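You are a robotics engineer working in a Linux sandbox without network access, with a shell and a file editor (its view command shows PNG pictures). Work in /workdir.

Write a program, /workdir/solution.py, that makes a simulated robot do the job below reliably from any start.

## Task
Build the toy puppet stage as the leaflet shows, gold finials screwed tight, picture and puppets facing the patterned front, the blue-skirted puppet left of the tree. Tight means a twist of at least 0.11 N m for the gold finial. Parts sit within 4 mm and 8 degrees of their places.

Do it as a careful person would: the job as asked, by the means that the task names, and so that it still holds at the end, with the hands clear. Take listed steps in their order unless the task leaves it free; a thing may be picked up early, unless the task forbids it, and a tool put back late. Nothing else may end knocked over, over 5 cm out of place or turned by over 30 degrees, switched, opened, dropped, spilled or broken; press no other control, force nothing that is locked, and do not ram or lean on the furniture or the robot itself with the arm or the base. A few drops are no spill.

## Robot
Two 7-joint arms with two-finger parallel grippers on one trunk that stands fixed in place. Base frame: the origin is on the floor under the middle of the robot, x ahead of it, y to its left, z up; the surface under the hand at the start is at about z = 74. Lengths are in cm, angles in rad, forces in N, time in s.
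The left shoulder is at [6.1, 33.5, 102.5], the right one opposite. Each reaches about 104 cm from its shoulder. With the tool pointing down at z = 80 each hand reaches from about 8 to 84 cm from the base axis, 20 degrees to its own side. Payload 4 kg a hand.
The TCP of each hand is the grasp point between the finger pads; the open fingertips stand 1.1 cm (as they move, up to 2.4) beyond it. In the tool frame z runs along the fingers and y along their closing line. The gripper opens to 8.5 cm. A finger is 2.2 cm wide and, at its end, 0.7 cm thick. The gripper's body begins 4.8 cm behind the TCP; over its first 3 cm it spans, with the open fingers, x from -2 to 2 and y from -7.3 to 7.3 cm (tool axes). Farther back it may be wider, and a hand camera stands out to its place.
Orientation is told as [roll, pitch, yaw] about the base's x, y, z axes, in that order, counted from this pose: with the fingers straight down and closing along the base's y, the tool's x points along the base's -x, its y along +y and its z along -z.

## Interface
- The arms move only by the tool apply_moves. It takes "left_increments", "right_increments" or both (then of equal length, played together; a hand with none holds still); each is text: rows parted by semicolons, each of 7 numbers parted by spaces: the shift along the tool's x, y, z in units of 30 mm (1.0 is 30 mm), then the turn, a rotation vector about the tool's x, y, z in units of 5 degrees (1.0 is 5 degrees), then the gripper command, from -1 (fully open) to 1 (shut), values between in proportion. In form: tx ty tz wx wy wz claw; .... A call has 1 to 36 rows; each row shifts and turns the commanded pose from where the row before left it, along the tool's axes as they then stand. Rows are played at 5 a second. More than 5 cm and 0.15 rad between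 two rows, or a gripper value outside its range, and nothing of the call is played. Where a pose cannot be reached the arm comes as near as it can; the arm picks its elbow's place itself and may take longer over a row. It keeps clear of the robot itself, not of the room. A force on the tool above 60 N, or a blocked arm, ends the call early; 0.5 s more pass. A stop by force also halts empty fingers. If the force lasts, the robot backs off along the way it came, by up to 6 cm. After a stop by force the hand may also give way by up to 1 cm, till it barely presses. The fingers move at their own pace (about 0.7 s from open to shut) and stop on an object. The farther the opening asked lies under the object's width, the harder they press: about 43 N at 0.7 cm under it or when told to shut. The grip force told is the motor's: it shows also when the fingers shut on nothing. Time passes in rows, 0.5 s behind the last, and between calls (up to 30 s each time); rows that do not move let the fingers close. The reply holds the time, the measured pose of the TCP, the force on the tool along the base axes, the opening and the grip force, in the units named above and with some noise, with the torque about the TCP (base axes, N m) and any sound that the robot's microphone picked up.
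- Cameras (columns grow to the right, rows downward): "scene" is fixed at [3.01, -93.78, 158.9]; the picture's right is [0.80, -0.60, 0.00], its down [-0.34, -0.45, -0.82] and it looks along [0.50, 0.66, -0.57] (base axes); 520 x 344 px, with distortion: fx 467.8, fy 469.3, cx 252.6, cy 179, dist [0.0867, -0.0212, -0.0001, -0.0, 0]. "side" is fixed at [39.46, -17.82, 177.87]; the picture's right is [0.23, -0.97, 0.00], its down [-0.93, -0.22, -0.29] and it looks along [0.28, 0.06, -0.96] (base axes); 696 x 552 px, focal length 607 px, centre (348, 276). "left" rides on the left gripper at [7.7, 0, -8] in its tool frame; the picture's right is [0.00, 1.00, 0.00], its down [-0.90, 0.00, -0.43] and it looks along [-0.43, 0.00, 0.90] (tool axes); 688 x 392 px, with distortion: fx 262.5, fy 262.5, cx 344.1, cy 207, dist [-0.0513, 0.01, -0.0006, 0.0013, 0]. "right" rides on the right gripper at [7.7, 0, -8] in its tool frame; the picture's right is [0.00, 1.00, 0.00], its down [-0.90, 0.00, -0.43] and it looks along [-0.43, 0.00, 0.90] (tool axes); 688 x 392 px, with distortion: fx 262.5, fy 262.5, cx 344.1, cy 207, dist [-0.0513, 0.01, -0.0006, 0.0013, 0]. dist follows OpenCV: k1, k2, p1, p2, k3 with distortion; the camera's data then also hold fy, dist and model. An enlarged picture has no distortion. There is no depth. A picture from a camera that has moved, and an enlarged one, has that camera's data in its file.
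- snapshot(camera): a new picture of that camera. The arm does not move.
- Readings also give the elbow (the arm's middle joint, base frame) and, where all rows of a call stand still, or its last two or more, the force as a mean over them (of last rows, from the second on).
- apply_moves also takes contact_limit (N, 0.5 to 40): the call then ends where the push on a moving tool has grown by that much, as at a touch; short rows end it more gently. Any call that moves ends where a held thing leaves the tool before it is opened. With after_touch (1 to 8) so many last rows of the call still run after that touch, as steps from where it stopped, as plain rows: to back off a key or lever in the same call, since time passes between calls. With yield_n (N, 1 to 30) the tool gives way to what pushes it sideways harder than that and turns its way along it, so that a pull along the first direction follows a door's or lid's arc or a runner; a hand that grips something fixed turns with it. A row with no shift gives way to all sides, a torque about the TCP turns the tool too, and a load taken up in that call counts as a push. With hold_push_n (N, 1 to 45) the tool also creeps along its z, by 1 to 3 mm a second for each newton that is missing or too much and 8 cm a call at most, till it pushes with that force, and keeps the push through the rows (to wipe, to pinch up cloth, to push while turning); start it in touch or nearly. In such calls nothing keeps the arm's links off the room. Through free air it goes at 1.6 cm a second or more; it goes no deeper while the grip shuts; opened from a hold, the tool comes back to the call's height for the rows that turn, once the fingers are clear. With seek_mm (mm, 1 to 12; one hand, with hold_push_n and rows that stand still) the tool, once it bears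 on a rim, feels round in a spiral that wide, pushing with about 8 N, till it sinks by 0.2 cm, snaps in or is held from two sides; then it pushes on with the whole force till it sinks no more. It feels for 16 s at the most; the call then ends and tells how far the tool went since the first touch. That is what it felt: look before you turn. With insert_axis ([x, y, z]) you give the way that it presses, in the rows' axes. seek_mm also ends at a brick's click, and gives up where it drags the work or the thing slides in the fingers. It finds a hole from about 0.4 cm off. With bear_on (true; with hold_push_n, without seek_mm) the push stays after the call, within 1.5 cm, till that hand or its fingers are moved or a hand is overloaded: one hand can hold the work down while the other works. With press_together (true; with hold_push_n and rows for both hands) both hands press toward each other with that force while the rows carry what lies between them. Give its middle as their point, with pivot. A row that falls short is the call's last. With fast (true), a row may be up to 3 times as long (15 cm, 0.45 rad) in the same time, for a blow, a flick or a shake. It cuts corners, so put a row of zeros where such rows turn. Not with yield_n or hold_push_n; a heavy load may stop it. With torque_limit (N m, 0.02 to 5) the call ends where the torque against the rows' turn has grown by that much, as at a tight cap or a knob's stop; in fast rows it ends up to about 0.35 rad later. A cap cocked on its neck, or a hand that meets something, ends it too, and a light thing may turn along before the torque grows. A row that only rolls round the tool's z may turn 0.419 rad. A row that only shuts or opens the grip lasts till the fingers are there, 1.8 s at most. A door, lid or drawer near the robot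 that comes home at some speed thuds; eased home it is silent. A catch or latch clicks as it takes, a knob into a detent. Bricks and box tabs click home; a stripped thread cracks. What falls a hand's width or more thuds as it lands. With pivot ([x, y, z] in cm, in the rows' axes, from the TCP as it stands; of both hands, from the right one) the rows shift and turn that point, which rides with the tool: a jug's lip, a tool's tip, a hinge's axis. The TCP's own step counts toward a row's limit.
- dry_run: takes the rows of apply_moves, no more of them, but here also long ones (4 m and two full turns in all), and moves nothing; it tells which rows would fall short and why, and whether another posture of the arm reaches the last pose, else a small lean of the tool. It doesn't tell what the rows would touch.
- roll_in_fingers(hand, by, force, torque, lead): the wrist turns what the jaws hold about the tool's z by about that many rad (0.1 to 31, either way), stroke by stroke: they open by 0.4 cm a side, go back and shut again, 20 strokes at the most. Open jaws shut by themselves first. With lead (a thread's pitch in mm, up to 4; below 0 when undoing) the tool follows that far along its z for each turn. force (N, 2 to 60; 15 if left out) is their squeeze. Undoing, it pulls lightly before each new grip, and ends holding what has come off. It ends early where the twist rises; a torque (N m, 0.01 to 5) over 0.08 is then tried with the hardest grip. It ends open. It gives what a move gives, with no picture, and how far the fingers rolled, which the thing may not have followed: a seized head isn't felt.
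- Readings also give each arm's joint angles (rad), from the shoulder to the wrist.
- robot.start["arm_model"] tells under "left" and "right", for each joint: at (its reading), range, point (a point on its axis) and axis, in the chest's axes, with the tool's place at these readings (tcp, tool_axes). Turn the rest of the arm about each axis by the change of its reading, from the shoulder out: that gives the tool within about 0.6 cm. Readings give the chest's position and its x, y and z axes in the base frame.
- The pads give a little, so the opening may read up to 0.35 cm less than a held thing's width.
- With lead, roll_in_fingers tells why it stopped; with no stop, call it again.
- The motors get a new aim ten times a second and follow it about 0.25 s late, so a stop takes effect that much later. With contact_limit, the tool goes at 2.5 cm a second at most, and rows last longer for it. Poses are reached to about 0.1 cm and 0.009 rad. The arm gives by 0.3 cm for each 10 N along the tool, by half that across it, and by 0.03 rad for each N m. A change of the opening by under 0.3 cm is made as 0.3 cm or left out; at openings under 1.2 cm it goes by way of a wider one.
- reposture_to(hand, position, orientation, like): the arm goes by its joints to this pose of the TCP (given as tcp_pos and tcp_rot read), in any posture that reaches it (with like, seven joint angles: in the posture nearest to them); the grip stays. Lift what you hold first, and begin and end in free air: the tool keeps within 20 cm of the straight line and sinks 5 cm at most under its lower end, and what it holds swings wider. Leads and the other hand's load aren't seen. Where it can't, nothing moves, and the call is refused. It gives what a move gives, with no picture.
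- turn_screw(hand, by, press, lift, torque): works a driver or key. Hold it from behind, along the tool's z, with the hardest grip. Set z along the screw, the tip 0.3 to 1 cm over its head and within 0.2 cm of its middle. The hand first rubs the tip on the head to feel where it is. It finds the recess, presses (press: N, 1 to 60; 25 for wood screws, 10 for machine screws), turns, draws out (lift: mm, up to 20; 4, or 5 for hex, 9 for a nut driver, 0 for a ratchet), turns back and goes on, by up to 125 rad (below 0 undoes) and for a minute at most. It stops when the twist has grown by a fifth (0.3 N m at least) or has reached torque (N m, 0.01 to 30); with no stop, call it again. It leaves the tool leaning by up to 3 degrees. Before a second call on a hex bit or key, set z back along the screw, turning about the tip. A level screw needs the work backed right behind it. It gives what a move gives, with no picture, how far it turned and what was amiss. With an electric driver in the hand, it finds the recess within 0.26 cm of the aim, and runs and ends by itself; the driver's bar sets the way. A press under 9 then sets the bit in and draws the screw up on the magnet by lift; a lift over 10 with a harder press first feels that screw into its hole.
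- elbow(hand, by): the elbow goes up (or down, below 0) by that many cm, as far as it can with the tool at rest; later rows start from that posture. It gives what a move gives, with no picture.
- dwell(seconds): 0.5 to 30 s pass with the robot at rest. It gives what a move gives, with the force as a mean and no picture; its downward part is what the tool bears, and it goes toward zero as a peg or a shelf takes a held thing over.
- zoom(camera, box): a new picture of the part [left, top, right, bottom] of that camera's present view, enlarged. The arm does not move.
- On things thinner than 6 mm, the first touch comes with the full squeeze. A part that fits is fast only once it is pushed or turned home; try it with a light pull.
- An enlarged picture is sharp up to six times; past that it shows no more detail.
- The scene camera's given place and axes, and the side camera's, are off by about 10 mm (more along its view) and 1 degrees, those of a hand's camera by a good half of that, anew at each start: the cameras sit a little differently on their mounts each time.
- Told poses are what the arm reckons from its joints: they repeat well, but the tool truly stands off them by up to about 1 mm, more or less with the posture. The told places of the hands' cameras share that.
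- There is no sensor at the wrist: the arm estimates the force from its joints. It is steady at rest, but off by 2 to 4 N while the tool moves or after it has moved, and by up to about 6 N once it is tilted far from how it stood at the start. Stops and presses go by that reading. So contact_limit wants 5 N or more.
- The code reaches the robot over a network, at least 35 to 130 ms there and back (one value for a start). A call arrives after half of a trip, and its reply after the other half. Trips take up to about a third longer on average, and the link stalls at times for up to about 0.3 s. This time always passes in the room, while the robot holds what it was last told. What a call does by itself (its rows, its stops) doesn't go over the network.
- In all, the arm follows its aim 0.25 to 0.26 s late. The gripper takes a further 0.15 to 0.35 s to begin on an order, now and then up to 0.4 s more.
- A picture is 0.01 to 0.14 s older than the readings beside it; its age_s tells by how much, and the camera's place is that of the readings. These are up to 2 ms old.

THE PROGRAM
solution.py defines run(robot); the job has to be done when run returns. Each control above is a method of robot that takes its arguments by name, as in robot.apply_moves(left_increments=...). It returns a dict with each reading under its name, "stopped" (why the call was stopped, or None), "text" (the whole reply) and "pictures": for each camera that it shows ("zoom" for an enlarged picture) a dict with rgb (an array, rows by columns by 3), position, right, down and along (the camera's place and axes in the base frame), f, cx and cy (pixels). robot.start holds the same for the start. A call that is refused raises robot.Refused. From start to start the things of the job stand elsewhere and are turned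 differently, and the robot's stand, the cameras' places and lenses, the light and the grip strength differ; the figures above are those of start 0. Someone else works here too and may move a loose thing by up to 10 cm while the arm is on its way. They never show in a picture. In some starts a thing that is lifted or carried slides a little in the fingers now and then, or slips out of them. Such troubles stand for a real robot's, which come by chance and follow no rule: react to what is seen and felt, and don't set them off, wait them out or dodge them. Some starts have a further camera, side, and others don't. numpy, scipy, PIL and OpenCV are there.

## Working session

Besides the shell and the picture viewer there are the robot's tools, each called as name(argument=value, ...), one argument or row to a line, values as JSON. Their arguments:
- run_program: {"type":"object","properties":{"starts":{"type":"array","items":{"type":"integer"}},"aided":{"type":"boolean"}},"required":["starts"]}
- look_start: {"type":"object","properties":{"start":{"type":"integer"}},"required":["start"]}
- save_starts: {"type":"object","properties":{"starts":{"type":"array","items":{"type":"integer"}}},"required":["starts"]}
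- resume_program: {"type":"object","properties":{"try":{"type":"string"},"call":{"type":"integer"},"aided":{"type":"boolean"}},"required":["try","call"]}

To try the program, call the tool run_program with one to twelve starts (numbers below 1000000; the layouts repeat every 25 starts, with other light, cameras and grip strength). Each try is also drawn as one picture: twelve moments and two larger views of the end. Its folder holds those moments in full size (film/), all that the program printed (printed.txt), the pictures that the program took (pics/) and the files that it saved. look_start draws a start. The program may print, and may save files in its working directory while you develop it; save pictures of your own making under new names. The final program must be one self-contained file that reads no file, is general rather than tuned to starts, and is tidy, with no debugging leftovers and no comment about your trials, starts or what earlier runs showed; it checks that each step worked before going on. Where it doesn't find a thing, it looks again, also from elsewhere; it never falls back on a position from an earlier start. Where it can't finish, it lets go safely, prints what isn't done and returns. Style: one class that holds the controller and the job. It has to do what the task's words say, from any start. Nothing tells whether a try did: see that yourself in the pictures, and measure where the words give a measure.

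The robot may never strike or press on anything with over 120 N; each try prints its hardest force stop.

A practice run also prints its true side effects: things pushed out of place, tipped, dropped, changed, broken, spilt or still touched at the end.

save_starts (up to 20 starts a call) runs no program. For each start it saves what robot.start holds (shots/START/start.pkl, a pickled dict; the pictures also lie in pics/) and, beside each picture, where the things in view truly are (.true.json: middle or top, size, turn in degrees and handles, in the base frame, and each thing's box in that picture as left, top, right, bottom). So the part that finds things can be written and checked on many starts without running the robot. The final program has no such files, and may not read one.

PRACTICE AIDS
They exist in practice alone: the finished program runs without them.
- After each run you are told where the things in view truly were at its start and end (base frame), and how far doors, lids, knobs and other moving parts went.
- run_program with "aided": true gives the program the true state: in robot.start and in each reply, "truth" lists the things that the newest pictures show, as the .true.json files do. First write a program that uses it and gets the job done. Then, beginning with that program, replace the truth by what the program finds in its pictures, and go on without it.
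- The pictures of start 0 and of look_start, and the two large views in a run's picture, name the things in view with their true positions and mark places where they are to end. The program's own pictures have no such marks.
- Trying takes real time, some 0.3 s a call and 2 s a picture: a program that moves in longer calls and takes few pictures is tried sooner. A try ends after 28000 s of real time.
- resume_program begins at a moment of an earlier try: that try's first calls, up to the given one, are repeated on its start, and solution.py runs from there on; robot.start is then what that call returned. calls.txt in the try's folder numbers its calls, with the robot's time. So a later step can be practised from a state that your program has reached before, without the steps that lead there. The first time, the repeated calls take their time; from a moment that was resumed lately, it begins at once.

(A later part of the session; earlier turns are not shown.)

```bash
cd /workdir/work; cat src/e_plan.py; sed -n 1,330p src/f_job.py
```

```text
# ------------------------------------------------------------------------------- handling

def pinch(kind, tip, along, across, width, gap, cost):
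    """A grip with the fingertips at a point of a part. gap is the room beside each open finger."""
    rotation = np.c_[np.cross(across, along), across, along]
    depth = 30 - cast(SHAPES[kind], tip - 30 * along, along[None])[0][0]
    return Record(pose=pose(tip - fingertip(width) * along, rotation), depth=np.clip(depth, 3, 8),
                  width=width, gap=gap, cost=cost)


def pinches(kind, closings, width, points, tilts, bites, lowest=-np.inf, best=0):
    """Ways to pinch a standing part, tilted from upright about the closing line.

    The fingertips reach a bite beyond a point, but no lower than `lowest`. The first closing
    line, point and bite and the tilt `best` are liked most.
    """
    grips = []
    for (c, closing), (p, point), (b, bite), tilt, side in itertools.product(
            enumerate(closings), enumerate(np.array(points, float)), enumerate(bites),
            sorted({*tilts, *np.negative(tilts)}), SIDES):
        angle = np.radians(tilt)
        along = turn(angle * closing) @ -Z
        if abs(tilt) < 80:
            bite = min(bite, (point[2] - lowest - 1.1 * abs(np.sin(angle))) / np.cos(angle))
        grips.append(pinch(kind, point + bite * along, along, side * closing, width, 1.2,
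                           abs(abs(tilt) - best) / 15 + c + 0.4 * p + 0.5 * b))
    return grips


def spare_pinches(part, frame, others):
    """Ways to pinch a fallen part from above, each as deep as the things round it allow."""
    down, bites, grips = -frame[2, :3], np.arange(1.5, -0.25, -0.1), []
    for k, (closing, width, point) in enumerate(FALLEN[part.kind].handles):
        closing = unit(np.cross(down, Z + 0.001 * X)) if closing is None else closing
        if abs(closing @ down) > 0.6:
            continue
        straight = unit(down - closing * (closing @ down))
        balls = np.vstack([hand_balls(width + more) for more in (0, 2 * SMALL_GAP)])
        for tilt, side in itertools.product(np.radians(spaced(70, 10)), SIDES):
            along = turn(tilt * closing) @ straight
            tool = pinch(part.kind, point, along, side * closing, width, 0, 0).pose
            tools = copies(tool, bites[:, None] * along)
            free = ((clearance(carried(balls, frame @ tools), others) > 0.16)
                    & (clearance(carried(hand_balls(width + 0.5), tools),
                                 [Record(form=part.form, pose=np.eye(4))]) > 0))
            if free.any():
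                bite = bites[free.argmax()]
                grips.append(pinch(part.kind, point + bite * along, along, side * closing, width,
                                   SMALL_GAP, 2 + 0.3 * k + tilt ** 2 + 2 * max(0.8 - bite, 0)))
    return grips


def takeover(held_at, width, options):
    """The best of some (cost, grip) options that a hand at a pose on the part leaves room for."""
    def swept(tool, width, gap):
        balls = np.vstack([hand_balls(width + more) for more in (0, 2 * gap)])
        return carried(balls, [tool @ pose(-back * Z) for back in (0, 1.5, 3, 6)])

    giving, best = swept(held_at, width, SMALL_GAP), (np.inf, None)
    for cost, grip in options:
        if cost < best[0] - 0.3 and held_at[:3, 2] @ grip.pose[:3, 2] < 0.5:
            taking = swept(grip.pose, grip.width, grip.gap)
            room = min(*ball_gap(taking, giving[0]), *ball_gap(giving, taking[0]))
            if room > 0.5 and cost + max(2.5 - room, 0) < best[0]:
                best = cost + max(2.5 - room, 0), grip
    return best


def handling(tips, depth, grips, twins=1, hover=(0, 0, 3), short=0.0, inset=0.0):
    """How a kind of part goes in.

    Its tips sink by `depth` into their mouths, or stop `short` of that; each is aimed an `inset`
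    toward the other. It looks the same in `twins` turns about z. It is first measured at `hover`
    from where the tips meet the mouths.
    """
    tips = np.array(tips, float)
    return Record(tips=tips, mouths=tips + depth * Z - inset * np.sign(tips) * Y, depth=depth,
                  grips=grips, twins=twins, hover=np.array(hover, float), short=short)


def both_ends(y, z):
    return [(0, y, z), (0, -y, z)]


def puppet_handling(kind):
    return handling([(0, 0, -1.77)], 1.77,
                    pinches(kind, [Y], 1.85, [(0, 0, 6.7)], (0, 15, 30, 45), [1.4], 5.15))


HANDLING = {
    "post": handling([(0, 0, -1.7)], 1.7, pinches(
        "post", [Y, X], 2.0, [(0, 0, 9.5), (0, 0, 7), (0, 0, 12)], range(45, 136, 15), [1.8],
        best=45)),
    "backdrop": handling(both_ends(11.8, 0), 15, pinches(
        "backdrop", [X], 0.5, [(0, y, 14.8) for y in (0, 2, -2, 4, -4, 6, -6, 8, -8, 10, -10)],
        range(0, 61, 10), [3.8, 5, 6.2]), hover=(-3.5, 0, 1), inset=0.13),
    "gable": handling(both_ends(STUD_AT[1], 0), 2.8, pinches(
        "gable", [X], 1.3, [(0, 0, 3.7)], (0, 10, 20, 30, 40), [2], 1.85), twins=2),
    "finial": handling([(0, 0, 0)], 1.2, pinches(
        "finial", [Y], 2.5, [(0, 0, 1.4)], (0, 15, 30, 40, 50), [1], 0.3), twins=12, short=0.5),
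    "trestle": handling([(0, 0, -1.7)], 1.7, pinches(
        "trestle", [Y], 1.4, [(0, 0, 2.3)], (0, 15, 30, 45), [2], 0.6), twins=2),
    "trunk": handling(both_ends(TRESTLE_AT[1], -1.35), 2.25, pinches(
        "trunk", [X], 3.3, [(0, 0, 0), (0, 3, 0), (0, -3, 0)], (0, 15, 30), [1.2], -1), twins=2,
        hover=(-2, 0, 2), inset=0.06),
    "tree": handling([(0, 0, -1.77)], 1.77, pinches(
        "tree", [X], 0.6, [(0, 0, 5.5)], (0, 15, 30, 45), [1.8])),
    "blue puppet": puppet_handling("blue puppet"), "red puppet": puppet_handling("red puppet"),
}


def toppled(tilt, axis=Y, rolls=1, about_axis=Z):
    return [turn(np.radians(tilt) * axis) @ turn(k * 2 * np.pi / rolls * about_axis)
            for k in range(rolls)]


def fallen(rests, *handles):
    """The turns in which a fallen part may rest, and its handles: closing line, width and points.
    A round part has no closing line of its own."""
    return Record(rests=rests, round=handles[0][0] is None,
                  handles=[(closing, width, np.array(point, float))
                           for closing, width, points in handles for point in points])


def heights(*levels):
    return [level * Z for level in levels]


FALLEN_PUPPET = fallen(toppled(93, rolls=8), (None, 1.85, heights(6.7)), (None, 2.55, heights(1.1)))
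FALLEN = {
    "post": fallen(toppled(90, rolls=4), *((closing, 2.0, heights(7.5, 10, 5, 12.5, 2.5))
                                           for closing in (X, Y))),
    "backdrop": fallen(toppled(0) + toppled(90, rolls=2), (X, 0.5, both_ends(10, 7.4))),
    "gable": fallen(toppled(0) + toppled(92), (Z, 1.6, both_ends(10.3, 0.8) + both_ends(12, 0.8))),
    "finial": fallen(toppled(0) + toppled(90), (None, 2.5, heights(0.9))),
    "trestle": fallen(toppled(90, X) + toppled(90) + toppled(180), (X, 4.4, heights(1.6)),
                      (Y, 1.4, heights(1.2))),
    "trunk": fallen(toppled(0, rolls=8, about_axis=Y), *(
        (closing, width, [0 * Y, *both_ends(3.5, 0), *both_ends(7, 0)])
        for closing, width in ((X, 3.3), (Z, 2.8)))),
    "tree": fallen(toppled(90), (Y, 5.6, heights(2.9))),
    "blue puppet": FALLEN_PUPPET, "red puppet": FALLEN_PUPPET,
}

# The leaflet's steps: name, kind, place and turn on the floor, and what each tip goes into.
HALF_TURN = turn(np.pi * Z)
POSTS, TRESTLES = ("left post", "right post"), ("left trestle", "right trestle")
FINIALS = ("left finial", "right finial")
STEPS = [
    ("right post", "post", pose((POST_AT[0], -POST_AT[1], 0)), ["floor"]),
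    ("left post", "post", pose((*POST_AT, 0), HALF_TURN), ["floor"]),
    ("backdrop", "backdrop", pose((POST_AT[0], 0, 0)), POSTS),
    ("gable", "gable", pose((POST_AT[0], 0, 15)), POSTS),
    ("right finial", "finial", pose((STUD_AT[0], -STUD_AT[1], 16.6)), ["right post"]),
    ("left finial", "finial", pose((*STUD_AT, 16.6)), ["left post"]),
    ("right trestle", "trestle", pose((TRESTLE_AT[0], -TRESTLE_AT[1], 0)), ["floor"]),
    ("left trestle", "trestle", pose((*TRESTLE_AT, 0)), ["floor"]),
    ("trunk", "trunk", pose((TRESTLE_AT[0], 0, 3.3)), TRESTLES),
    ("tree", "tree", pose((TRESTLE_AT[0], 0, 4.7)), ["trunk"]),
    ("blue puppet", "blue puppet", pose((TRESTLE_AT[0], FIGURE_STEP, 4.7)), ["trunk"]),
    ("red puppet", "red puppet", pose((TRESTLE_AT[0], -FIGURE_STEP, 4.7)), ["trunk"]),
]

# Where parts stand in their holders. The three figures may take their sockets in any order.
FIGURES = ("tree", "red puppet", "blue puppet")
FIGURE_SOCKETS = [pose((-4.8, y, 0)) for y in (8.5, 0, -8.5)]
PACKINGS = {
    "floor": [{}],
    "post holder": [{"right post": pose((5, -5, 0)), "left post": pose((5, 5, 0), HALF_TURN),
                     "right trestle": pose((-5, -5, 0)), "left trestle": pose((-5, 5, 0))}],
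    "figure holder": [{"backdrop": pose((5.95, 0, -1.8)), **dict(zip(order, FIGURE_SOCKETS))}
                      for order in itertools.permutations(FIGURES)],
}

# Room that the hands keep out of, from the floor's foot: the wall, and the cabinet with its fan.
ROOM = [block((36, 60), 150, (0, 150)), block((-17, 45), (61, 110), (0, 18)),
        block((-5, 36), (62, 110), (18, 65))]
TABLE = block((-26, 60), 150, (-10, 0))

# How far things may be from where they are thought to be: along and about a frame's axes.
SLIDING = (0.5, 0.5, 0.03, 0.001, 0.001, 0.06)
RESTING = (0.06, 0.06, 0.02, 0.001, 0.001, 0.003)
STANDING = (0.04, 0.04, 0.02, 0.003, 0.003, 0.01)
SWAYING = (0.03, 0.03, 0.02, 0.012, 0.012, 0.01)
CENTRING = (0.3, 0.3, 0.01, 0.001, 0.001, 0.001)
LOOSE = (0.3, 0.3, 0.3, 0.04, 0.04, 0.06)
LYING = (0.5, 0.5, 0.15, 0.02, 0.02, 0.3)
LEANING = (0.5, 0.5, 0.5, 0.15, 0.15, 0.15)
ROLLING = (0.001, 0.001, 0.001, 0.001, 0.001, 0.12)
PINCHED = (0.4, 0.15, 0.4, 0.005, 0.08, 0.005)

SMALL_GAP = 0.7  # beside each finger, where there is little room
AWKWARD = 9  # the cost of a grip that is better handed over
LEVELS = np.array([0, 1.2, 2.3])  # on the table, against a board and on it
TOUCH = 6  # N
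CROSSED = 2.2  # the doubt that is left by two good lines of sight
LEAD = 1.0  # of a long part's first tip over its second
STROKE_STEP, SHORT_STROKE = 0.14, 3  # rad, steps
LIGHT, FIRM = 0.4, 0.75  # squeezes; the light one slips round a finial at about 0.2 N m
ATTEMPTS = 5
MEETING_SPACE = (42, -12, 102), (57, 12, 112)
LOOKOUTS = [(0, 0, 0), (6, 10, 0), (6, -12, 0), (-4, 0, -8)]
TRIAL_OFFSETS = np.array([0 * X, 0 * X, X, -X, Y, -Y, *(1.4 * grid(SIDES, SIDES, [0]))]) * 0.07
# -------------------------------------------------------------------------------- the job

class StageBuilder:
    """Drives both arms and builds the stage. A step that goes wrong raises RuntimeError."""

    def __init__(self, robot):
        self.robot, self.state = robot, robot.start
        chest = pose(self.state["chest position"], np.transpose(self.state["chest axes"]))
        self.arms = {hand: arm_of(self.state["arm_model"][hand], chest) for hand in HANDS}
        self.jaws = dict.fromkeys(HANDS, WIDEST)
        self.held = dict.fromkeys(HANDS)
        self.mounts = {hand: np.eye(4) for hand in HANDS}
        self.bias = {hand: np.zeros(3) for hand in HANDS}
        self.lenses, self.grey, self.dice = {}, {}, np.random.default_rng(0)
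        for hand in HANDS:
            picture = self.state["pictures"][hand]
            mount = inv(self.tool(hand)) @ camera_of(picture)
            self.bias[hand] = picture["position"] - place(self.tool(hand), CAMERA_AT)
            self.lenses[hand] = Record(
                mount=pose(CAMERA_AT, mount[:3, :3]), f=picture["f"], cx=picture["cx"],
                cy=picture["cy"], size=np.array(picture["rgb"].shape[1::-1], float))
        self.table = TABLE_Z
        self.room = [self.keep_out(block((30, 150), 150, (0, TABLE_Z + 21)), np.eye(4))]
        self.parts = {name: Record(name=name, kind=kind, seat=seat, supports=supports)
                      for name, kind, seat, supports in STEPS}
        for name in ("leaflet", *PACKINGS):
            self.parts[name] = Record(name=name, kind=name, seat=np.eye(4), supports=())
        for part in self.parts.values():
            vars(part).update(form=SHAPES[part.kind], use=HANDLING.get(part.kind), pose=None,
                              base=None, done=False, fallen=False, fit=0.0, seen=0.0, haunts=[],
                              packings=[dict(packing) for packing in PACKINGS.get(part.name, ())])

    @staticmethod
    def keep_out(corners, frame):
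        return Record(form=shape([piece("black", corners)], 1), pose=frame)

    # ------------------------------------------------------------------------ what is where

    def tool(self, hand):
        rotation = Rotation.from_euler("xyz", self.state[hand + "_tcp_rot"]).as_matrix()
        return pose(self.state[hand + "_tcp_pos"] + self.bias[hand], rotation @ TOOL_DOWN)

    def joints(self, hand):
        return np.array(self.state[hand + "_joint angles"])

    def camera(self, hand):
        return self.tool(hand) @ self.lenses[hand].mount @ self.mounts[hand]

    def known(self, without=None):
        return [part for part in self.parts.values()
                if part.pose is not None and part is not without]

    def holding(self, part):
        return next((hand for hand in HANDS if self.held[hand] is part), None)

    def group(self, base):
        """A board and the parts that stand in it."""
        return [part for part in self.known() if base.name in (part.name, part.base)]

    def load_balls(self, hand):
        """The hand and what it holds, as balls in the tool frame."""
        opening, part = self.state[hand + "_opening"], self.held[hand]
        balls = [hand_balls(width) for width in {opening, max(opening, self.jaws[hand])}]
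        if part:
            balls.append(np.insert(place(part.in_hand, part.form.skin), 3, 0.1, axis=1))
        return np.vstack(balls)

    def bulk(self, hand):
        """A whole arm with its load, as a few large balls in the base frame."""
        balls = self.load_balls(hand)
        _, spread = np.unique((balls[:, :3] / 4).round(), axis=0, return_index=True)
        balls = np.vstack([balls[balls[:, 3] >= 2], balls[spread] * (1, 1, 1, 0) + (0, 0, 0, 2.5)])
        return np.vstack([carried(balls, self.tool(hand))[0],
                          link_balls(self.arms[hand], self.joints(hand))])

    def robot_balls(self, hand):
        balls = carried(hand_balls(self.state[hand + "_opening"]), self.tool(hand))[0]
        return np.vstack([balls, link_balls(self.arms[hand], self.joints(hand))])

    # ------------------------------------------------------------------------------- moving

    def call(self, control, **arguments):
        self.state = reply = {**self.state, **getattr(self.robot, control)(**arguments)}
        for hand, part in self.held.items():
            if part and reply[hand + "_opening"] < 0.5 * part.grip.width:
                self.held[hand], part.pose = None, None
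                raise RuntimeError(f"the {part.name} slipped out of the fingers")
            if part:
                part.pose = self.tool(hand) @ part.in_hand
        return reply

    def play(self, hand, poses, **limits):
        """Takes a hand through poses, one a row. Tells whether nothing stopped it."""
        claw = np.clip(1 - 2 * self.jaws[hand] / WIDEST, -1, 1)
        if poses:
            poses = line(self.tool(hand), poses[0], 4.9, 0.145) + poses[1:]
        steps = [inv(here) @ there for here, there in zip([self.tool(hand), *poses], poses)]
        rows = [" ".join(f"{value:.5f}" for value in (*step[:3, 3] / 3,
                                                      *np.degrees(turn_of(step)) / 5, claw))
                for step in steps + [np.eye(4)]]
        for first in range(0, len(rows), 36):
            increments = {hand + "_increments": ";".join(rows[first:first + 36])}
            if self.call("apply_moves", **increments, **limits)["stopped"]:
                return False
        return True

    def set_jaws(self, hand, opening):
        self.jaws[hand] = opening
        self.play(hand, [])

    def slide(self, hand, goal, step=0.6):
        self.play(hand, line(self.tool(hand), goal, step, step / 12))

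    def feel(self, hand, goal, step=0.4):
        """Goes straight and gently toward a pose. Tells whether it got there without a touch."""
        for _ in range(8):
            before = self.tool(hand)
            if self.play(hand, line(before, goal, step, step / 12), contact_limit=TOUCH):
                return True
            if apart(before, self.tool(hand))[0] < 0.25 + step:
                break
        return False

    def settle(self, hand, goal, point, tolerance=0.025):
        """Nudges the tool until a point that rides with it stands where `goal` puts it."""
        local = place(inv(goal), point)
        for attempt in range(7):
            tool = self.tool(hand)
            error = point - place(tool, local)
            askew = apart(tool, goal)[1] > 0.009 + tolerance / 10 and attempt < 2
            if not askew and norm(error * (1, 1, 0.3)) < tolerance + 0.008 * attempt:
                return
            self.slide(hand, goal if askew else shifted(tool, error), 0.3)

    def ways(self, hand, goal):
        """Paths to a pose, quickest first: more or less raised and drawn back, and turning
        either the short way or as the joints would."""
        arm, start, joints = self.arms[hand], self.tool(hand), self.joints(hand)

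        def laid(turning, vias):
            across = [pose(at, frame[:3, :3])
                      for at, frame in zip(np.linspace(*vias, len(turning)), turning)]
            path = line(start, across[0]) + across + line(across[-1], goal)
            return np.array([start, *(within_reach(arm, tool) for tool in path[:-1]), goal])

        ends = postures(arm, goal)
        ends = ends[np.argsort(norm(ends - joints, axis=1) + 2 * strain(arm, ends))]
        corners, turnings = np.array([start[:3, 3], goal[:3, 3]]), [[start, *line(start, goal)]]
        for end in [*ends[:1], *ends[np.abs(ends - ends[:1])[:, 4:].max(1) > 2.5][:1]]:
            end = follow(arm, end, [goal] * 2)
            if end is not None:
                count = int(max(norm(end[-1] - joints) / 0.07, apart(start, goal)[0] / 1.5)) + 2
                turnings.append([forward(arm, q)[0] for q in np.linspace(joints, end[-1], count)])
        options = []
        for turning in turnings:
            trail = follow(arm, joints, laid(turning, corners))
            if trail is None:
                continue
            angle = apart(np.array(turning[1:]), np.array(turning[:-1]))[1].sum()
            for up, back in itertools.product((0, 4, 9, 15, 23, 32), (0, 7, 15, 26)):
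                vias = np.c_[np.minimum(corners[:, 0], max(corners[:, 0].max() - back, 36)),
                             corners[:, 1], np.maximum(corners[:, 2], corners[:, 2].min() + up)]
                length = norm(vias - corners, axis=1).sum() + norm(vias[1] - vias[0])
                cost = (length + 18 * angle) / 22 + 2 * strain(arm, trail[-1])
                if all(abs(cost - option[0]) > 0.02 for option in options):
                    options.append((cost, turning, vias))
            if strain(arm, trail[-1]) < 1:
                break
        for cost, turning, vias in sorted(options, key=lambda option: option[0]):
            yield cost, laid(turning, vias)

    def route(self, hand, goal, then=(), alone=False, margin=2.0):
        """A clear way to a pose from which the arm can go on through `then`, or None."""
        arm, load, other = self.arms[hand], self.load_balls(hand), self.bulk(OTHER[hand])
        obstacles, setbacks = self.known(self.held[hand]) + self.room, 0
        for cost, path in self.ways(hand, goal):
            balls = carried(load, path)
            gaps = clearance(balls, obstacles)
            if not alone:
                gaps = np.minimum(gaps, ball_gap(balls[:, ::3], other) - 2)
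            if gaps[-1] < 0 or setbacks > 4:
                return None
            lengths, angles = apart(path[:-1], path[1:])
            gone = np.r_[0, np.cumsum(lengths + 12 * angles)]
            needed = np.minimum(gaps[0] + gone / 8, gaps[-1] + (gone[-1] - gone) / 8)
            if (gaps < np.minimum(margin, needed - 0.3)).any():
                continue
            setbacks += 1
            trail = follow(arm, self.joints(hand), [*path, *then])
            if trail is None or strain(arm, trail).max() > strain(arm, trail[0]) + 6:
                continue
            links = np.array([link_balls(arm, joints) for joints in [*trail[::3], trail[-1]]])
            link_gaps = ball_gap(links, other)
            if clearance(links, obstacles).min() > margin and (
                    alone or link_gaps.min() > min(3, link_gaps[0] - 0.5)):
                hand_gaps = ball_gap(carried(load[::3], [*path, *then]), other)
                apartness = min(link_gaps.min(), hand_gaps.min())
                return Record(cost=cost + 0.4 * max(12 - apartness, 0), apartness=apartness,
                              poses=paced(path, gaps, 2.5 if self.held[hand] else 4.5),
                              strain=strain(arm, trail[-1]))
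        return None

    def best_route(self, hand, goals, alone=False, **conditions):
        """The cheapest route to one of several (cost, pose) goals."""
        arm, start, other = self.arms[hand], self.tool(hand), self.bulk(OTHER[hand])
        least = [cost + np.dot(apart(start, goal), (1, 18)) / 22 for cost, goal in goals]
        best, tried = None, 0
        for k in np.argsort(least):
            if best and (least[k] > best.cost or tried > 7) or tried > 30:
                break
            cost, goal = goals[k]
            end = easiest(arm, goal)
            if end is None or best and least[k] + 2 * strain(arm, end) > best.cost:
                continue
            if alone or ball_gap(link_balls(arm, end), other) > 4:
                route, tried = self.route(hand, goal, alone=alone, **conditions), tried + 1
                if route and (not best or route.cost + cost < best.cost):
                    best, route.cost = route, route.cost + cost
        return best

    def ease(self, hand):
        """Raises an elbow that has drifted out to one side."""
        arm, joints = self.arms[hand], self.joints(hand)
        options = postures(arm, self.tool(hand))
        options = np.vstack([joints, options[np.abs(options - joints).max(1) < 1.8]])
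        best = options[strain(arm, options).argmin()]
        rise = forward(arm, best)[1][3, 2] - forward(arm, joints)[1][3, 2]
        if strain(arm, best) < strain(arm, joints) - 0.3 and rise > 1:
            self.call("elbow", hand=hand, by=float(rise))

    def travel(self, hand, goals, then=(), right_of_way=True, needed=True):
        """Takes a hand to one of several goals; with the right of way, the other makes room."""
        for margin, afresh in ((2.0, False), (1.2, False), (0.6, True), (0.6, False)):
            if afresh and not needed:
                return False
            if afresh:
                self.unwind(hand, goals)
            self.ease(hand)
            route = right_of_way and self.best_route(hand, goals, True, then=then, margin=margin)
            if route and route.apartness < 6:
                route = self.park(OTHER[hand])
            route = route or self.best_route(hand, goals, then=then, margin=margin)
            if route and (margin < 1 or route.strain < 4) and self.drive(hand, route):
                return True
        raise RuntimeError(f"the {hand} hand has no clear way")

    def drive(self, hand, route):
        """Follows a route. Tells whether the arm came to its end."""
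        if not self.play(hand, route.poses):
            raise RuntimeError(f"the {hand} hand was held up on its way")
        return np.dot(apart(self.tool(hand), route.poses[-1]), (1, 15)) < 1.5

    def park(self, hand):
        """Takes a hand up and out to its own side."""
        arm = self.arms[hand]
        wrist = arm.shoulder + (48, 12 * SIDE[hand], 34)
        goals = [(6 * tilt, pose(wrist, turn(yaw * Z) @ turn(tilt * X) @ turn(roll * Z) @ TOOL_DOWN)
                  @ pose(arm.hand * Z))
                 for tilt, yaw, roll in np.vstack([grid([0], [0], spaced(3, 0.5)),
                                                   grid([0.7, 1.4], spaced(3, 1), spaced(3, 1))])]
        for margin in (2.0, 1.2, 0.6):
            self.ease(hand)
            route = self.best_route(hand, goals, margin=margin)
            if route and self.drive(hand, route):
                return
        raise RuntimeError(f"the {hand} hand has no clear way back")

    def unwind(self, hand, goals):
        """Parks a hand and there turns the joints into a fresh posture that suits its goal."""
        arm = self.arms[hand]
        ends = (easiest(arm, goal) for _, goal in sorted(goals, key=lambda entry: entry[0]))
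        joints = next((end for end in ends if end is not None), None)
        if joints is None:
            raise RuntimeError(f"the {hand} hand cannot reach that far")
        self.park(hand)
        joints[:4] = easiest(arm, pose(arm.shoulder + (48, 0, 1), TOOL_DOWN))[:4] * (0, 1, 0, 1)
        start, obstacles = self.joints(hand), self.known(self.held[hand]) + self.room
        shares = np.linspace(0, 1, int(np.abs((joints - start) * (*[4] * 6, 1)).max()) + 2)[1:]
        for inward, rearing in grid((0, 0.25, 0.5), (0, 0.3, 0.6)):
            detour = (inward * SIDE[hand], rearing, 0, 0, 0, 0, 0)
            trail = start + np.outer(shares, joints - start) - np.outer(np.sin(np.pi * shares), detour)
            balls = carried(self.load_balls(hand), [forward(arm, posture)[0] for posture in trail])
            if min(*clearance(balls, obstacles), *ball_gap(balls, self.bulk(OTHER[hand]))) > 3:
                return self.reposture(hand, trail)

    def reposture(self, hand, trail):
        """Takes an arm through postures by its joints, leaving out any that it cannot reach."""
        for posture in trail:
            tool = forward(self.arms[hand], posture)[0]
            angles = Rotation.from_matrix(tool[:3, :3] @ TOOL_DOWN).as_euler("xyz")
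            with contextlib.suppress(self.robot.Refused):
                self.call("reposture_to", hand=hand, position=tool[:3, 3].tolist(),
                          orientation=angles.tolist(), like=posture.tolist())

    # ------------------------------------------------------------------------------ looking

    def photo(self, hand, points=None):
        """An enlarged picture of some points, or of all that a hand's camera sees."""
        lens = self.lenses[hand]
        half = middle = lens.size / 2
        if points is not None:
            view = Record(pose=self.camera(hand), **vars(lens))
            spots = np.clip(np.transpose(project(view, points)[:2]), 0, lens.size)
            half = half * np.clip((np.ptp(spots, axis=0) / lens.size).max() * 1.15 + 0.04, 1 / 6, 1)
            middle = np.clip((spots.min(0) + spots.max(0)) / 2, half, lens.size - half)
        box = np.r_[middle - half, middle + half].tolist()
        picture = self.call("zoom", camera=hand, box=box)["pictures"]["zoom"]
        view = Record(hand=hand, pose=camera_of(picture) @ self.mounts[hand], f=picture["f"],
                      cx=picture["cx"], cy=picture["cy"], maps=None)
        view.cover = robot_cover(view, np.vstack([self.robot_balls(side) for side in HANDS]),
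                                 picture["rgb"].shape[:2])
        if hand not in self.grey:
            self.grey[hand] = table_grey(view, picture["rgb"])
        view.image = np.float32(picture["rgb"] / self.grey[hand])
        return view

    def visible(self, eye, marks, balls):
        """How much a camera would see of a tip or of its mouth, whichever is less."""
        clear = ball_depth(eye, unit(marks - eye), balls) > norm(marks - eye, axis=1)
        clear &= ~blocked(eye, marks, self.known(), 1.3)
        return min(clear[:-6].mean(), clear[-6:].mean())

    def aimed(self, hand, eye, target, roll):
        """The tool pose that has a target in the clear part of the camera's view."""
        ahead = unit(target - eye)
        right = unit(np.cross(Z, ahead))
        rotation = np.c_[right, np.cross(ahead, right), ahead] @ turn(roll * Z) @ turn(-0.17 * X)
        return pose(eye, rotation) @ inv(self.lenses[hand].mount)

    def watch(self, hand, marks, earlier, needed):
```

```bash
cd /workdir/work; sed -n 331,730p src/f_job.py
```

```text
        """Takes a hand to where it sees some marks, across the earlier lines of sight."""
        arm, target = self.arms[hand], marks.mean(0)
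        self.jaws[hand] = WIDEST
        balls, goals = self.robot_balls(OTHER[hand]), []
        beside = wrist_of(arm, self.tool(OTHER[hand]))[1]
        for azimuth, rise, span in grid(np.arange(24) * np.pi / 12, (0.25, 0.5, 0.75), (30, 40, 52)):
            sight = turn(azimuth * Z) @ (np.cos(rise), 0, np.sin(rise))
            eye = target + span * sight
            if norm(eye - arm.shoulder) > arm.reach + 15 or any(sight @ old > 0.93 for old in earlier):
                continue
            tools = np.array([self.aimed(hand, eye, target, roll) for roll in spaced(2.8, 0.7)])
            wrists = wrist_of(arm, tools)
            spans, aside = norm(wrists, axis=1), (wrists[:, 1] - beside) * SIDE[hand]
            tools = tools[(spans > 34) & (spans < arm.reach - 2) & (aside > 10) & (wrists[:, 0] > 8)]
            seen = len(tools) and self.visible(eye, marks, balls)
            if seen > 0.3:
                cost = (10 * doubt([*earlier, sight]) * bool(earlier) + 25 * (1 - seen) + span / 6
                        + 4 * abs(rise - 0.5))
                goals += [(cost, tool) for tool in tools]
        if goals:
            balls = carried(hand_balls(WIDEST)[::3], [tool for _, tool in goals])
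            gaps = np.minimum(clearance(balls, self.known() + self.room),
                              ball_gap(balls, self.bulk(OTHER[hand])) - 4)
            goals = [goal for goal, gap in zip(goals, gaps) if gap > 3]
        return bool(goals) and self.travel(hand, goals, right_of_way=False, needed=needed)

    def overlook(self, shift=(0, 0, 0)):
        """Wide pictures from above the table's front edge, one with each free hand."""
        hands = [hand for hand in HANDS if not self.held[hand]]
        for hand in hands:
            self.jaws[hand] = WIDEST
            eye = np.add((38, 15 if hand == "left" else -35, self.table + 46), shift)
            self.travel(hand, [(8 * abs(roll), self.aimed(hand, eye, eye + (28, 0, -46), roll))
                               for roll in spaced(0.6, 0.15)], needed=not any(shift))
        return [self.photo(hand) for hand in hands]

    def corners(self, part):
        return place(part.pose, part.form.corners)

    def guesses(self, part, frames, views, reach):
        """Fitted copies of a resting part, each searched for round a pose; the best first."""
        form, found = part.form, []
        shifts = grid(*[spaced(reach, form.grain)] * 2, [0])
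        for frame in frames:
            turned = [about(place(frame, form.middle), share * form.yaw_step * Z) @ frame
                      for share in spaced(1, 0.5)]
            frame = match(form, views, turned, shifts, Z)[1]
            found.append(trial(part, frame, (pose(place(frame, form.middle)), SLIDING), views,
                               self.known(), (1.2, 0.6)))
        return sorted(found, key=lambda guess: -guess.score)

    def confirm(self, base, views):
        """Measures a thing, with all that stands in it, in closer pictures than some wide ones.
        Forgets it if it is not there."""
        group = self.group(base)
        corners = np.vstack([self.corners(item) for item in group])
        views = [self.photo(view.hand, corners) for view in views]
        fit([(group, pose(place(base.pose, base.form.middle)), SLIDING)], views, self.known(),
            (1.0, 0.45, 0.2))
        if borne_out(group) < 0.4:
            self.forget(base)
        elif len(base.packings) > 1:
            self.arrange(base, views, 1, 0)

    def free_places(self, levels):
        """Where a thing may rest: on the bare table or, higher up, close to something else."""
        places = grid(np.arange(40, 96), np.arange(-70, 44), self.table + levels)
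        gaps = clearance(np.insert(places + Z, 3, 0, axis=1)[:, None], self.known())
        return places[(gaps > 0.8) & ((places[:, 2] == self.table) | (gaps < 3))]

    def vacant(self, guess):
        return clearance(np.r_[place(guess.pose, guess.form.middle), 0][None], self.known()) > 0

    def search(self, part, views):
        """Looks for a thing that stands on the table."""
        frames = likely_places(part.form, views, np.eye(3), self.free_places(LEVELS[:1]), 3)
        for guess in self.guesses(part, frames, views, 1.5 + 0.12 * part.form.radius):
            if part.pose is None and guess.score > 1.1 and self.vacant(guess):
                part.pose = guess.pose
                if part.packings:
                    self.arrange(part, views, 4, 3)
                self.confirm(part, views)

    def rummage(self, part, views):
        """Looks for a part that may have fallen: in any turn, on the boards and in its sockets."""
        views = [masked(view, [item for item in self.known() if item.use]) for view in views]
        places, tried = self.free_places(LEVELS), []
        frames = [frame for rest in FALLEN[part.kind].rests
                  for frame in likely_places(part.form, views, rest, places, 2)]
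        for guess in self.guesses(part, frames + part.haunts, views, 1.5):
            middle = place(guess.pose, part.form.middle)
            if (part.pose is None and guess.score > 0.6 and len(tried) < 3 and self.vacant(guess)
                    and all(norm(middle - place_tried) > 4 for place_tried in tried)):
                tried.append(middle)
                self.examine(part, guess.pose)

    def close_views(self, part, frame):
        """Pictures of a place where a part may lie, from above and from two sides."""
        middle, sights = place(frame, part.form.middle), []
        round_it = middle + block(part.form.radius + 1, part.form.radius + 1, 2)
        hands = sorted((hand for hand in HANDS if not self.held[hand]),
                       key=lambda hand: norm(self.arms[hand].shoulder - middle))
        views = [self.photo(hand, round_it) for hand in hands]
        marks = middle + (place(frame, part.form.skin) - middle) * 0.7
        for hand in hands[:1] * 2 + hands[1:]:
            if doubt(sights) > CROSSED and self.watch(hand, marks, sights, False):
                views.append(self.photo(hand, round_it))
                sights.append(unit(self.camera(hand)[:3, 3] - middle))
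        return views

    def examine(self, part, frame):
        """Decides whether a fallen part lies near a pose, and which way up and round."""
        form, views, others = part.form, self.close_views(part, frame), self.known()
        middle, found = place(frame, form.middle), []
        places = middle * (1, 1, 0) + grid(spaced(2.5, 0.5), spaced(2.5, 0.5), self.table + LEVELS)
        starts = likely_turns(form, views, FALLEN[part.kind].rests, places) + [frame]
        for start, leaning in itertools.product(starts, (False, True)):
            start = home_in(form, views, start) if leaning else start
            freedom = pose(place(start, form.middle)), LEANING if leaning else LYING
            guess = trial(part, start, freedom, views, others, (0.6, 0.3, 0.15))
            found.append(((guess.fit - 0.45 - 0.02 * leaning) * guess.seen, guess))
        best = max(found, key=lambda entry: entry[0])[1]
        if best.fit > 0.5 and best.score > 0.9 and self.vacant(best):
            part.pose, part.fallen = best.pose, True

    def forget(self, part):
        for item in self.group(part):
            item.pose = item.base = None

    def missing(self):
        """The things whose places are not known, but for those that stand in a board."""
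        packed = [name for board in PACKINGS for name in self.parts[board].packings[0]]
        return [part for part in self.parts.values() if part.pose is None and part.name not in packed]

    def find(self, parts, method):
        """Searches for things, large ones first, from further lookouts if need be."""
        for shift in LOOKOUTS:
            parts = [part for part in parts if part.pose is None]
            views = self.overlook(shift) if parts else []
            for part in sorted(parts, key=lambda part: -part.form.radius):
                method(part, views)

    @staticmethod
    def need(*parts):
        if any(part.pose is None for part in parts):
            raise RuntimeError("not found: " + ", ".join(p.name for p in parts if p.pose is None))

    def arrange(self, board, views, quarters, reach):
        """Decides which way round a board lies, just where, and what stands where in it."""
        shifts, options = grid(spaced(reach, 0.33), spaced(reach, 0.33), [0]), []

        def heat(part, frame, level=None):
            looks = [template(part.form, frame, view, level) for view in views]
            return agreement(views, looks, copies(frame, shifts))

        for quarter in range(quarters):
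            frame = board.pose @ pose(rotation=turn(quarter * np.pi / 2 * Z))
            own = heat(board, frame) + 0.02 * frame[0, 0]
            for packing in board.packings:
                total = own + sum(heat(self.parts[name], frame @ socket, frame[2, 3])
                                  for name, socket in packing.items())
                options.append((total.max(), shifted(frame, shifts[total.argmax()]), packing))
        _, board.pose, best = max(options, key=lambda option: option[0])
        board.packings.sort(key=lambda packing: packing is not best)
        self.tidy(board)

    def tidy(self, board):
        """Takes a board to lie level, with all its parts straight in it. Gives that group."""
        board.pose = upright(board.pose)
        board.pose[2, 3] = self.table + BOARD_HEIGHT[board.name]
        for name, socket in board.packings[0].items():
            self.parts[name].pose, self.parts[name].base = board.pose @ socket, board.name
        return self.group(board)

    def calibrate(self, floor):
        """Measures how the cameras sit on the hands, from pictures of the floor."""
        views = [self.photo(hand, self.corners(floor)) for hand in HANDS]
        for hand, side in SIDE.items():
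            for offset, roll in (((-14, 12 * side, 36), -1.2 * side),
                                 ((-18, 0, 36), np.pi), ((-28, 16 * side, 34), 1.4 * side)):
                eye = floor.pose[:3, 3] + offset
                self.travel(hand, [(8 * abs(more), self.aimed(hand, eye, floor.pose[:3, 3],
                                                              roll + more))
                                   for more in spaced(0.6, 0.3)])
                views.append(self.photo(hand, self.corners(floor)))
            self.park(hand)
        for reaches in ((1.6, 1.0, 0.5), (0.4, 0.2)):
            fit([([floor], floor.pose, (1, 1, 0.1, 0.001, 0.001, 0.06))], views, [floor], reaches,
                self.mounts)
        if floor.fit < 0.4:
            raise RuntimeError("the cameras could not be measured against the floor")

    def survey(self):
        floor, finials = self.parts["floor"], [self.parts[name] for name in FINIALS]
        self.find([floor], self.search)
        self.need(floor)
        self.calibrate(floor)
        self.table = floor.pose[2, 3] - BOARD_HEIGHT["floor"]
        self.find(self.missing(), self.search)
        self.need(*(part for part in self.parts.values() if part.name != "leaflet"))
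        for part, frame in zip(finials, sorted((item.pose for item in finials),
                                               key=lambda frame: -frame[1, 3])):
            part.pose = frame
        foot = pose((*floor.pose[:2, 3], self.table), turn(np.arctan(np.tan(heading(floor.pose))) * Z))
        self.room = [self.keep_out(corners, foot) for corners in (TABLE, *ROOM)]

    # ------------------------------------------------------------------------------ picking

    def mouths(self, part):
        """Where a part's tips go in, by the measured poses of what takes them."""
        supports = [self.parts[name] for name in part.supports]
        return np.array([place(item.pose @ inv(item.seat) @ part.seat, mouth)
                         for item, mouth in zip(supports, part.use.mouths)])

    def entry(self, part, spin):
        """The pose in which a part's tips just meet their mouths."""
        mouths, tips = self.mouths(part), part.use.tips
        yaw = heading(self.parts["floor"].pose @ part.seat) + spin
        if len(tips) == 2:
            yaw = np.arctan2(*(mouths[0] - mouths[1])[:2] * (-1, 1))
        return pose(mouths.mean(0), turn(yaw * Z)) @ pose(-tips.mean(0))

    def hover(self, part, spin):
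        return shifted(self.entry(part, spin), self.parts["floor"].pose[:3, :3] @ part.use.hover)

    def lift_of(self, part):
        """How far a part has to rise to come clear of the others."""
        rises = np.arange(1.5, 20, 0.5)
        skin = np.insert(place(part.pose, part.form.skin), 3, 0, axis=1)
        gaps = clearance(skin + rises[:, None, None] * (0, 0, 1, 0), self.known(part))
        return rises[np.argmax(gaps > 0.9)] * Z

    def approach(self, hand, tool, grip, spare=0):
        """The poses before a grip: where the hand looks first, and just short of the part."""
        arm = self.arms[hand]
        *farther, near = (within_reach(arm, tool @ pose(-(grip.depth + spare + more) * Z))
                          for more in (6, 3, 1))
        return next((far for far in farther if len(postures(arm, far))), near), near

    def stance_cost(self, hand, part, grip, frames, gap):
        """What it costs to grip a part that stands at the first of some poses and to take it
        through the others; infinite where the arm cannot, or the open hand has no room."""
        arm, tools = self.arms[hand], np.array(frames) @ grip.pose
        far, near = self.approach(hand, tools[0], grip)
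        joints = [easiest(arm, tool) for tool in (near, tools[0], tools[-1])]
        if any(posture is None for posture in joints):
            return np.inf
        opened, shut = hand_balls(grip.width + 2 * gap), hand_balls(grip.width)
        others = self.known(part) + self.room
        path = carried(opened, [far, *line(far, near, 3), *line(near, tools[0], 1)])
        if clearance(path, [Record(form=part.form, pose=frames[0])]).min() < 0.3:
            return np.inf
        room = min(clearance(path, others).min(), clearance(carried(shut, tools), others).min())
        if room < 0.15:
            return np.inf
        return strain(arm, np.array(joints)).max() + 3 * max(1 - room, 0)

    def ranked(self, hand, grip, stances):
        """The stances that are within an arm's reach with a grip, by the least that they cost."""
        arm, found = self.arms[hand], []
        for stance in stances:
            spans = norm(wrist_of(arm, np.array(stance.frames) @ grip.pose), axis=1)
            if 27 < spans.min() and spans.max() < arm.reach:
                found.append((stance.cost + 0.8 * max(spans.max() - arm.reach + 3, 0), stance))
        return sorted(found, key=lambda entry: entry[0])

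    def cheapest(self, hand, part, grip, stances, gap):
        """The cost of the best of some stances for a grip, and that stance."""
        best, choice = np.inf, None
        for cost, stance in self.ranked(hand, grip, stances):
            if cost < best - 0.3:
                cost += self.stance_cost(hand, part, grip, stance.frames, gap)
                best, choice = (cost, stance) if cost < best else (best, choice)
        return best, choice

    def pick_stances(self, part):
        """The turns in which a part can be taken as standing, each with its lift."""
        lift, twins = self.lift_of(part), part.use.twins
        picks = [(0.0, part.pose @ pose(rotation=turn(k * 2 * np.pi / twins * Z)))
                 for k in range(twins)]
        if twins == 2 and not part.fallen:
            picks = [(3.0 * (frame[0, 0] < 0), frame) for _, frame in picks]
        if part.kind == "backdrop" and part.base:
            picks.append((6.0, part.pose @ pose(rotation=turn(-0.05 * Y))))
        return [Record(cost=cost, frames=[frame, shifted(frame, lift)]) for cost, frame in picks]

    def place_stances(self, part):
        """The turns in which a part can go in, each seated, just above that and hovering."""
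        use, stances = part.use, []
        for spin in np.arange(use.twins if use.twins > 2 else 1) * 2 * np.pi / use.twins:
            frames = [shifted(self.entry(part, spin), rise * Z) for rise in (use.short - use.depth, 0.8)]
            stances.append(Record(cost=0.0, spin=spin, frames=[*frames, self.hover(part, spin)]))
        return stances

    def placing_grips(self, hand, part):
        """The grips in which a hand can place a part, each with its cost; the cheapest first."""
        places = self.place_stances(part)
        return sorted(((grip.cost + self.cheapest(hand, part, grip, places, SMALL_GAP)[0], grip)
                       for grip in part.use.grips), key=lambda option: option[0])

    def choose_grip(self, part):
        """The hand and grip that suit both where a part lies and where it goes, or else one
        from which the other hand can take it over."""
        picks, places, grips = self.pick_stances(part), self.place_stances(part), part.use.grips
        if part.fallen:
            takers = {hand: self.placing_grips(OTHER[hand], part) for hand in HANDS}
            for pick in picks[:2 if part.use.twins == 2 else 1]:
                grips = grips + spare_pinches(part, pick.frames[0], self.known(part) + self.room)
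        options = []
        for hand, grip in itertools.product(HANDS, grips):
            ranks = self.ranked(hand, grip, picks), self.ranked(hand, grip, places)
            if ranks[0] and (ranks[1] or part.fallen):
                least = grip.cost + sum(rank[0][0] for rank in ranks if rank)
                options.append((least, hand, grip))
        best = Record(cost=np.inf)
        for least, hand, grip in sorted(options, key=lambda option: option[0]):
            if least > best.cost - 0.3:
                break
            cost, pick = self.cheapest(hand, part, grip, picks, grip.gap)
            if grip.cost + cost < best.cost:
                onward = self.cheapest(hand, part, grip, places, SMALL_GAP)[0]
                if part.fallen and onward > AWKWARD:
                    onward = AWKWARD + takeover(grip.pose, grip.width, takers[hand])[0]
                if grip.cost + cost + onward < best.cost:
                    best = Record(cost=grip.cost + cost + onward, hand=hand, grip=grip,
                                  stance=inv(part.pose) @ pick.frames[0])
        if best.cost == np.inf:
            raise RuntimeError(f"no grip suits the {part.name}")
        return best

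    def spot(self, hand, part):
        """Measures a part before the hand that is about to take it."""
        base, before, giver = self.parts[part.base or part.name], part.pose, self.holding(part)
        middle, corners = place(before, part.form.middle), self.corners(part)
        views = [self.photo(hand, np.vstack([corners + 3 * side for side in (X, -X, Y, -Y)]))]
        if giver:
            views.append(self.photo(giver, corners))
            self.follow_slide(giver, part, views)
            freedoms = self.held_freedoms(giver, part, 1)
        elif part.base:
            views.append(self.photo(hand, self.corners(base)))
            freedoms = [(self.group(base), base.pose, SLIDING), ([part], before, STANDING)]
        else:
            part.pose = self.guesses(part, [before], views, 3)[0].pose
            freedoms = [([part], pose(middle), SLIDING)]
        fit(freedoms, views, self.known(), (1.0, 0.4, 0.15))
        if giver:
            part.in_hand = inv(self.tool(giver)) @ part.pose
        elif part.use.twins > 2:
            part.pose = facing_as(part.pose, before)
        if borne_out(self.group(base)) < 0.35 or borne_out([part]) < 0.25:
            self.forget(base)
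            raise RuntimeError(f"the {part.name} is not where it was")
        if norm(place(part.pose, part.form.middle) - middle) > 1.5:
            raise RuntimeError(f"the {part.name} was moved")

    def reach_for(self, hand, part, grip, stance, then=()):
        """Brings the open fingers round a part, looking twice on the way."""
        def goal():
            return part.pose @ stance @ grip.pose

        self.jaws[hand], offered = grip.width + 2 * grip.gap, bool(self.holding(part))
        far, near = self.approach(hand, goal(), grip, 3 * offered)
        self.travel(hand, [(0, far)], [*line(far, near), *line(near, goal()), *then], not offered)
        self.spot(hand, part)
        self.slide(hand, self.approach(hand, goal(), grip)[1], 1.2)
        self.spot(hand, part)
        self.slide(hand, self.approach(hand, goal(), grip)[1])
        if not self.feel(hand, goal(), 0.5):
            raise RuntimeError(f"the fingers met something on the way to the {part.name}")
        self.settle(hand, goal(), goal()[:3, 3], 0.06)
        if np.dot(apart(self.tool(hand), goal()), (1, 5)) > 0.7:
            raise RuntimeError(f"the {hand} hand falls short of the {part.name}")
        return goal()

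    def grasp(self, hand, part, grip, stance):
        """Closes a hand on a part."""
        goal = self.reach_for(hand, part, grip, stance)
        offset = inv(self.tool(hand)) @ goal
        self.set_jaws(hand, 0)
        if abs(self.state[hand + "_opening"] - grip.width) > 0.4:
            self.set_jaws(hand, grip.width + 2 * grip.gap)
            raise RuntimeError(f"the fingers did not close on the {part.name}")
        part.in_hand = nudge(np.r_[offset[:3, 3] * (1, 0, 1), turn_of(offset) * Y]) @ inv(grip.pose)
        self.held, part.grip = {hand: part, OTHER[hand]: None}, grip

    def pick(self, part):
        """Takes a part and lifts it clear. Gives the hand that holds it."""
        plan, lift = self.choose_grip(part), self.lift_of(part)
        self.grasp(plan.hand, part, plan.grip, plan.stance)
        if part.base:
            board = self.parts[part.base]
            socket = board.packings[0][part.name]
            board.packings = [packing for packing in board.packings if packing.pop(part.name) is socket]
        part.base, part.haunts = None, [part.pose, self.parts["floor"].pose @ part.seat]
        self.slide(plan.hand, within_reach(self.arms[plan.hand], shifted(self.tool(plan.hand), lift)))
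        return plan.hand

    # ------------------------------------------------------------------------- handing over
```

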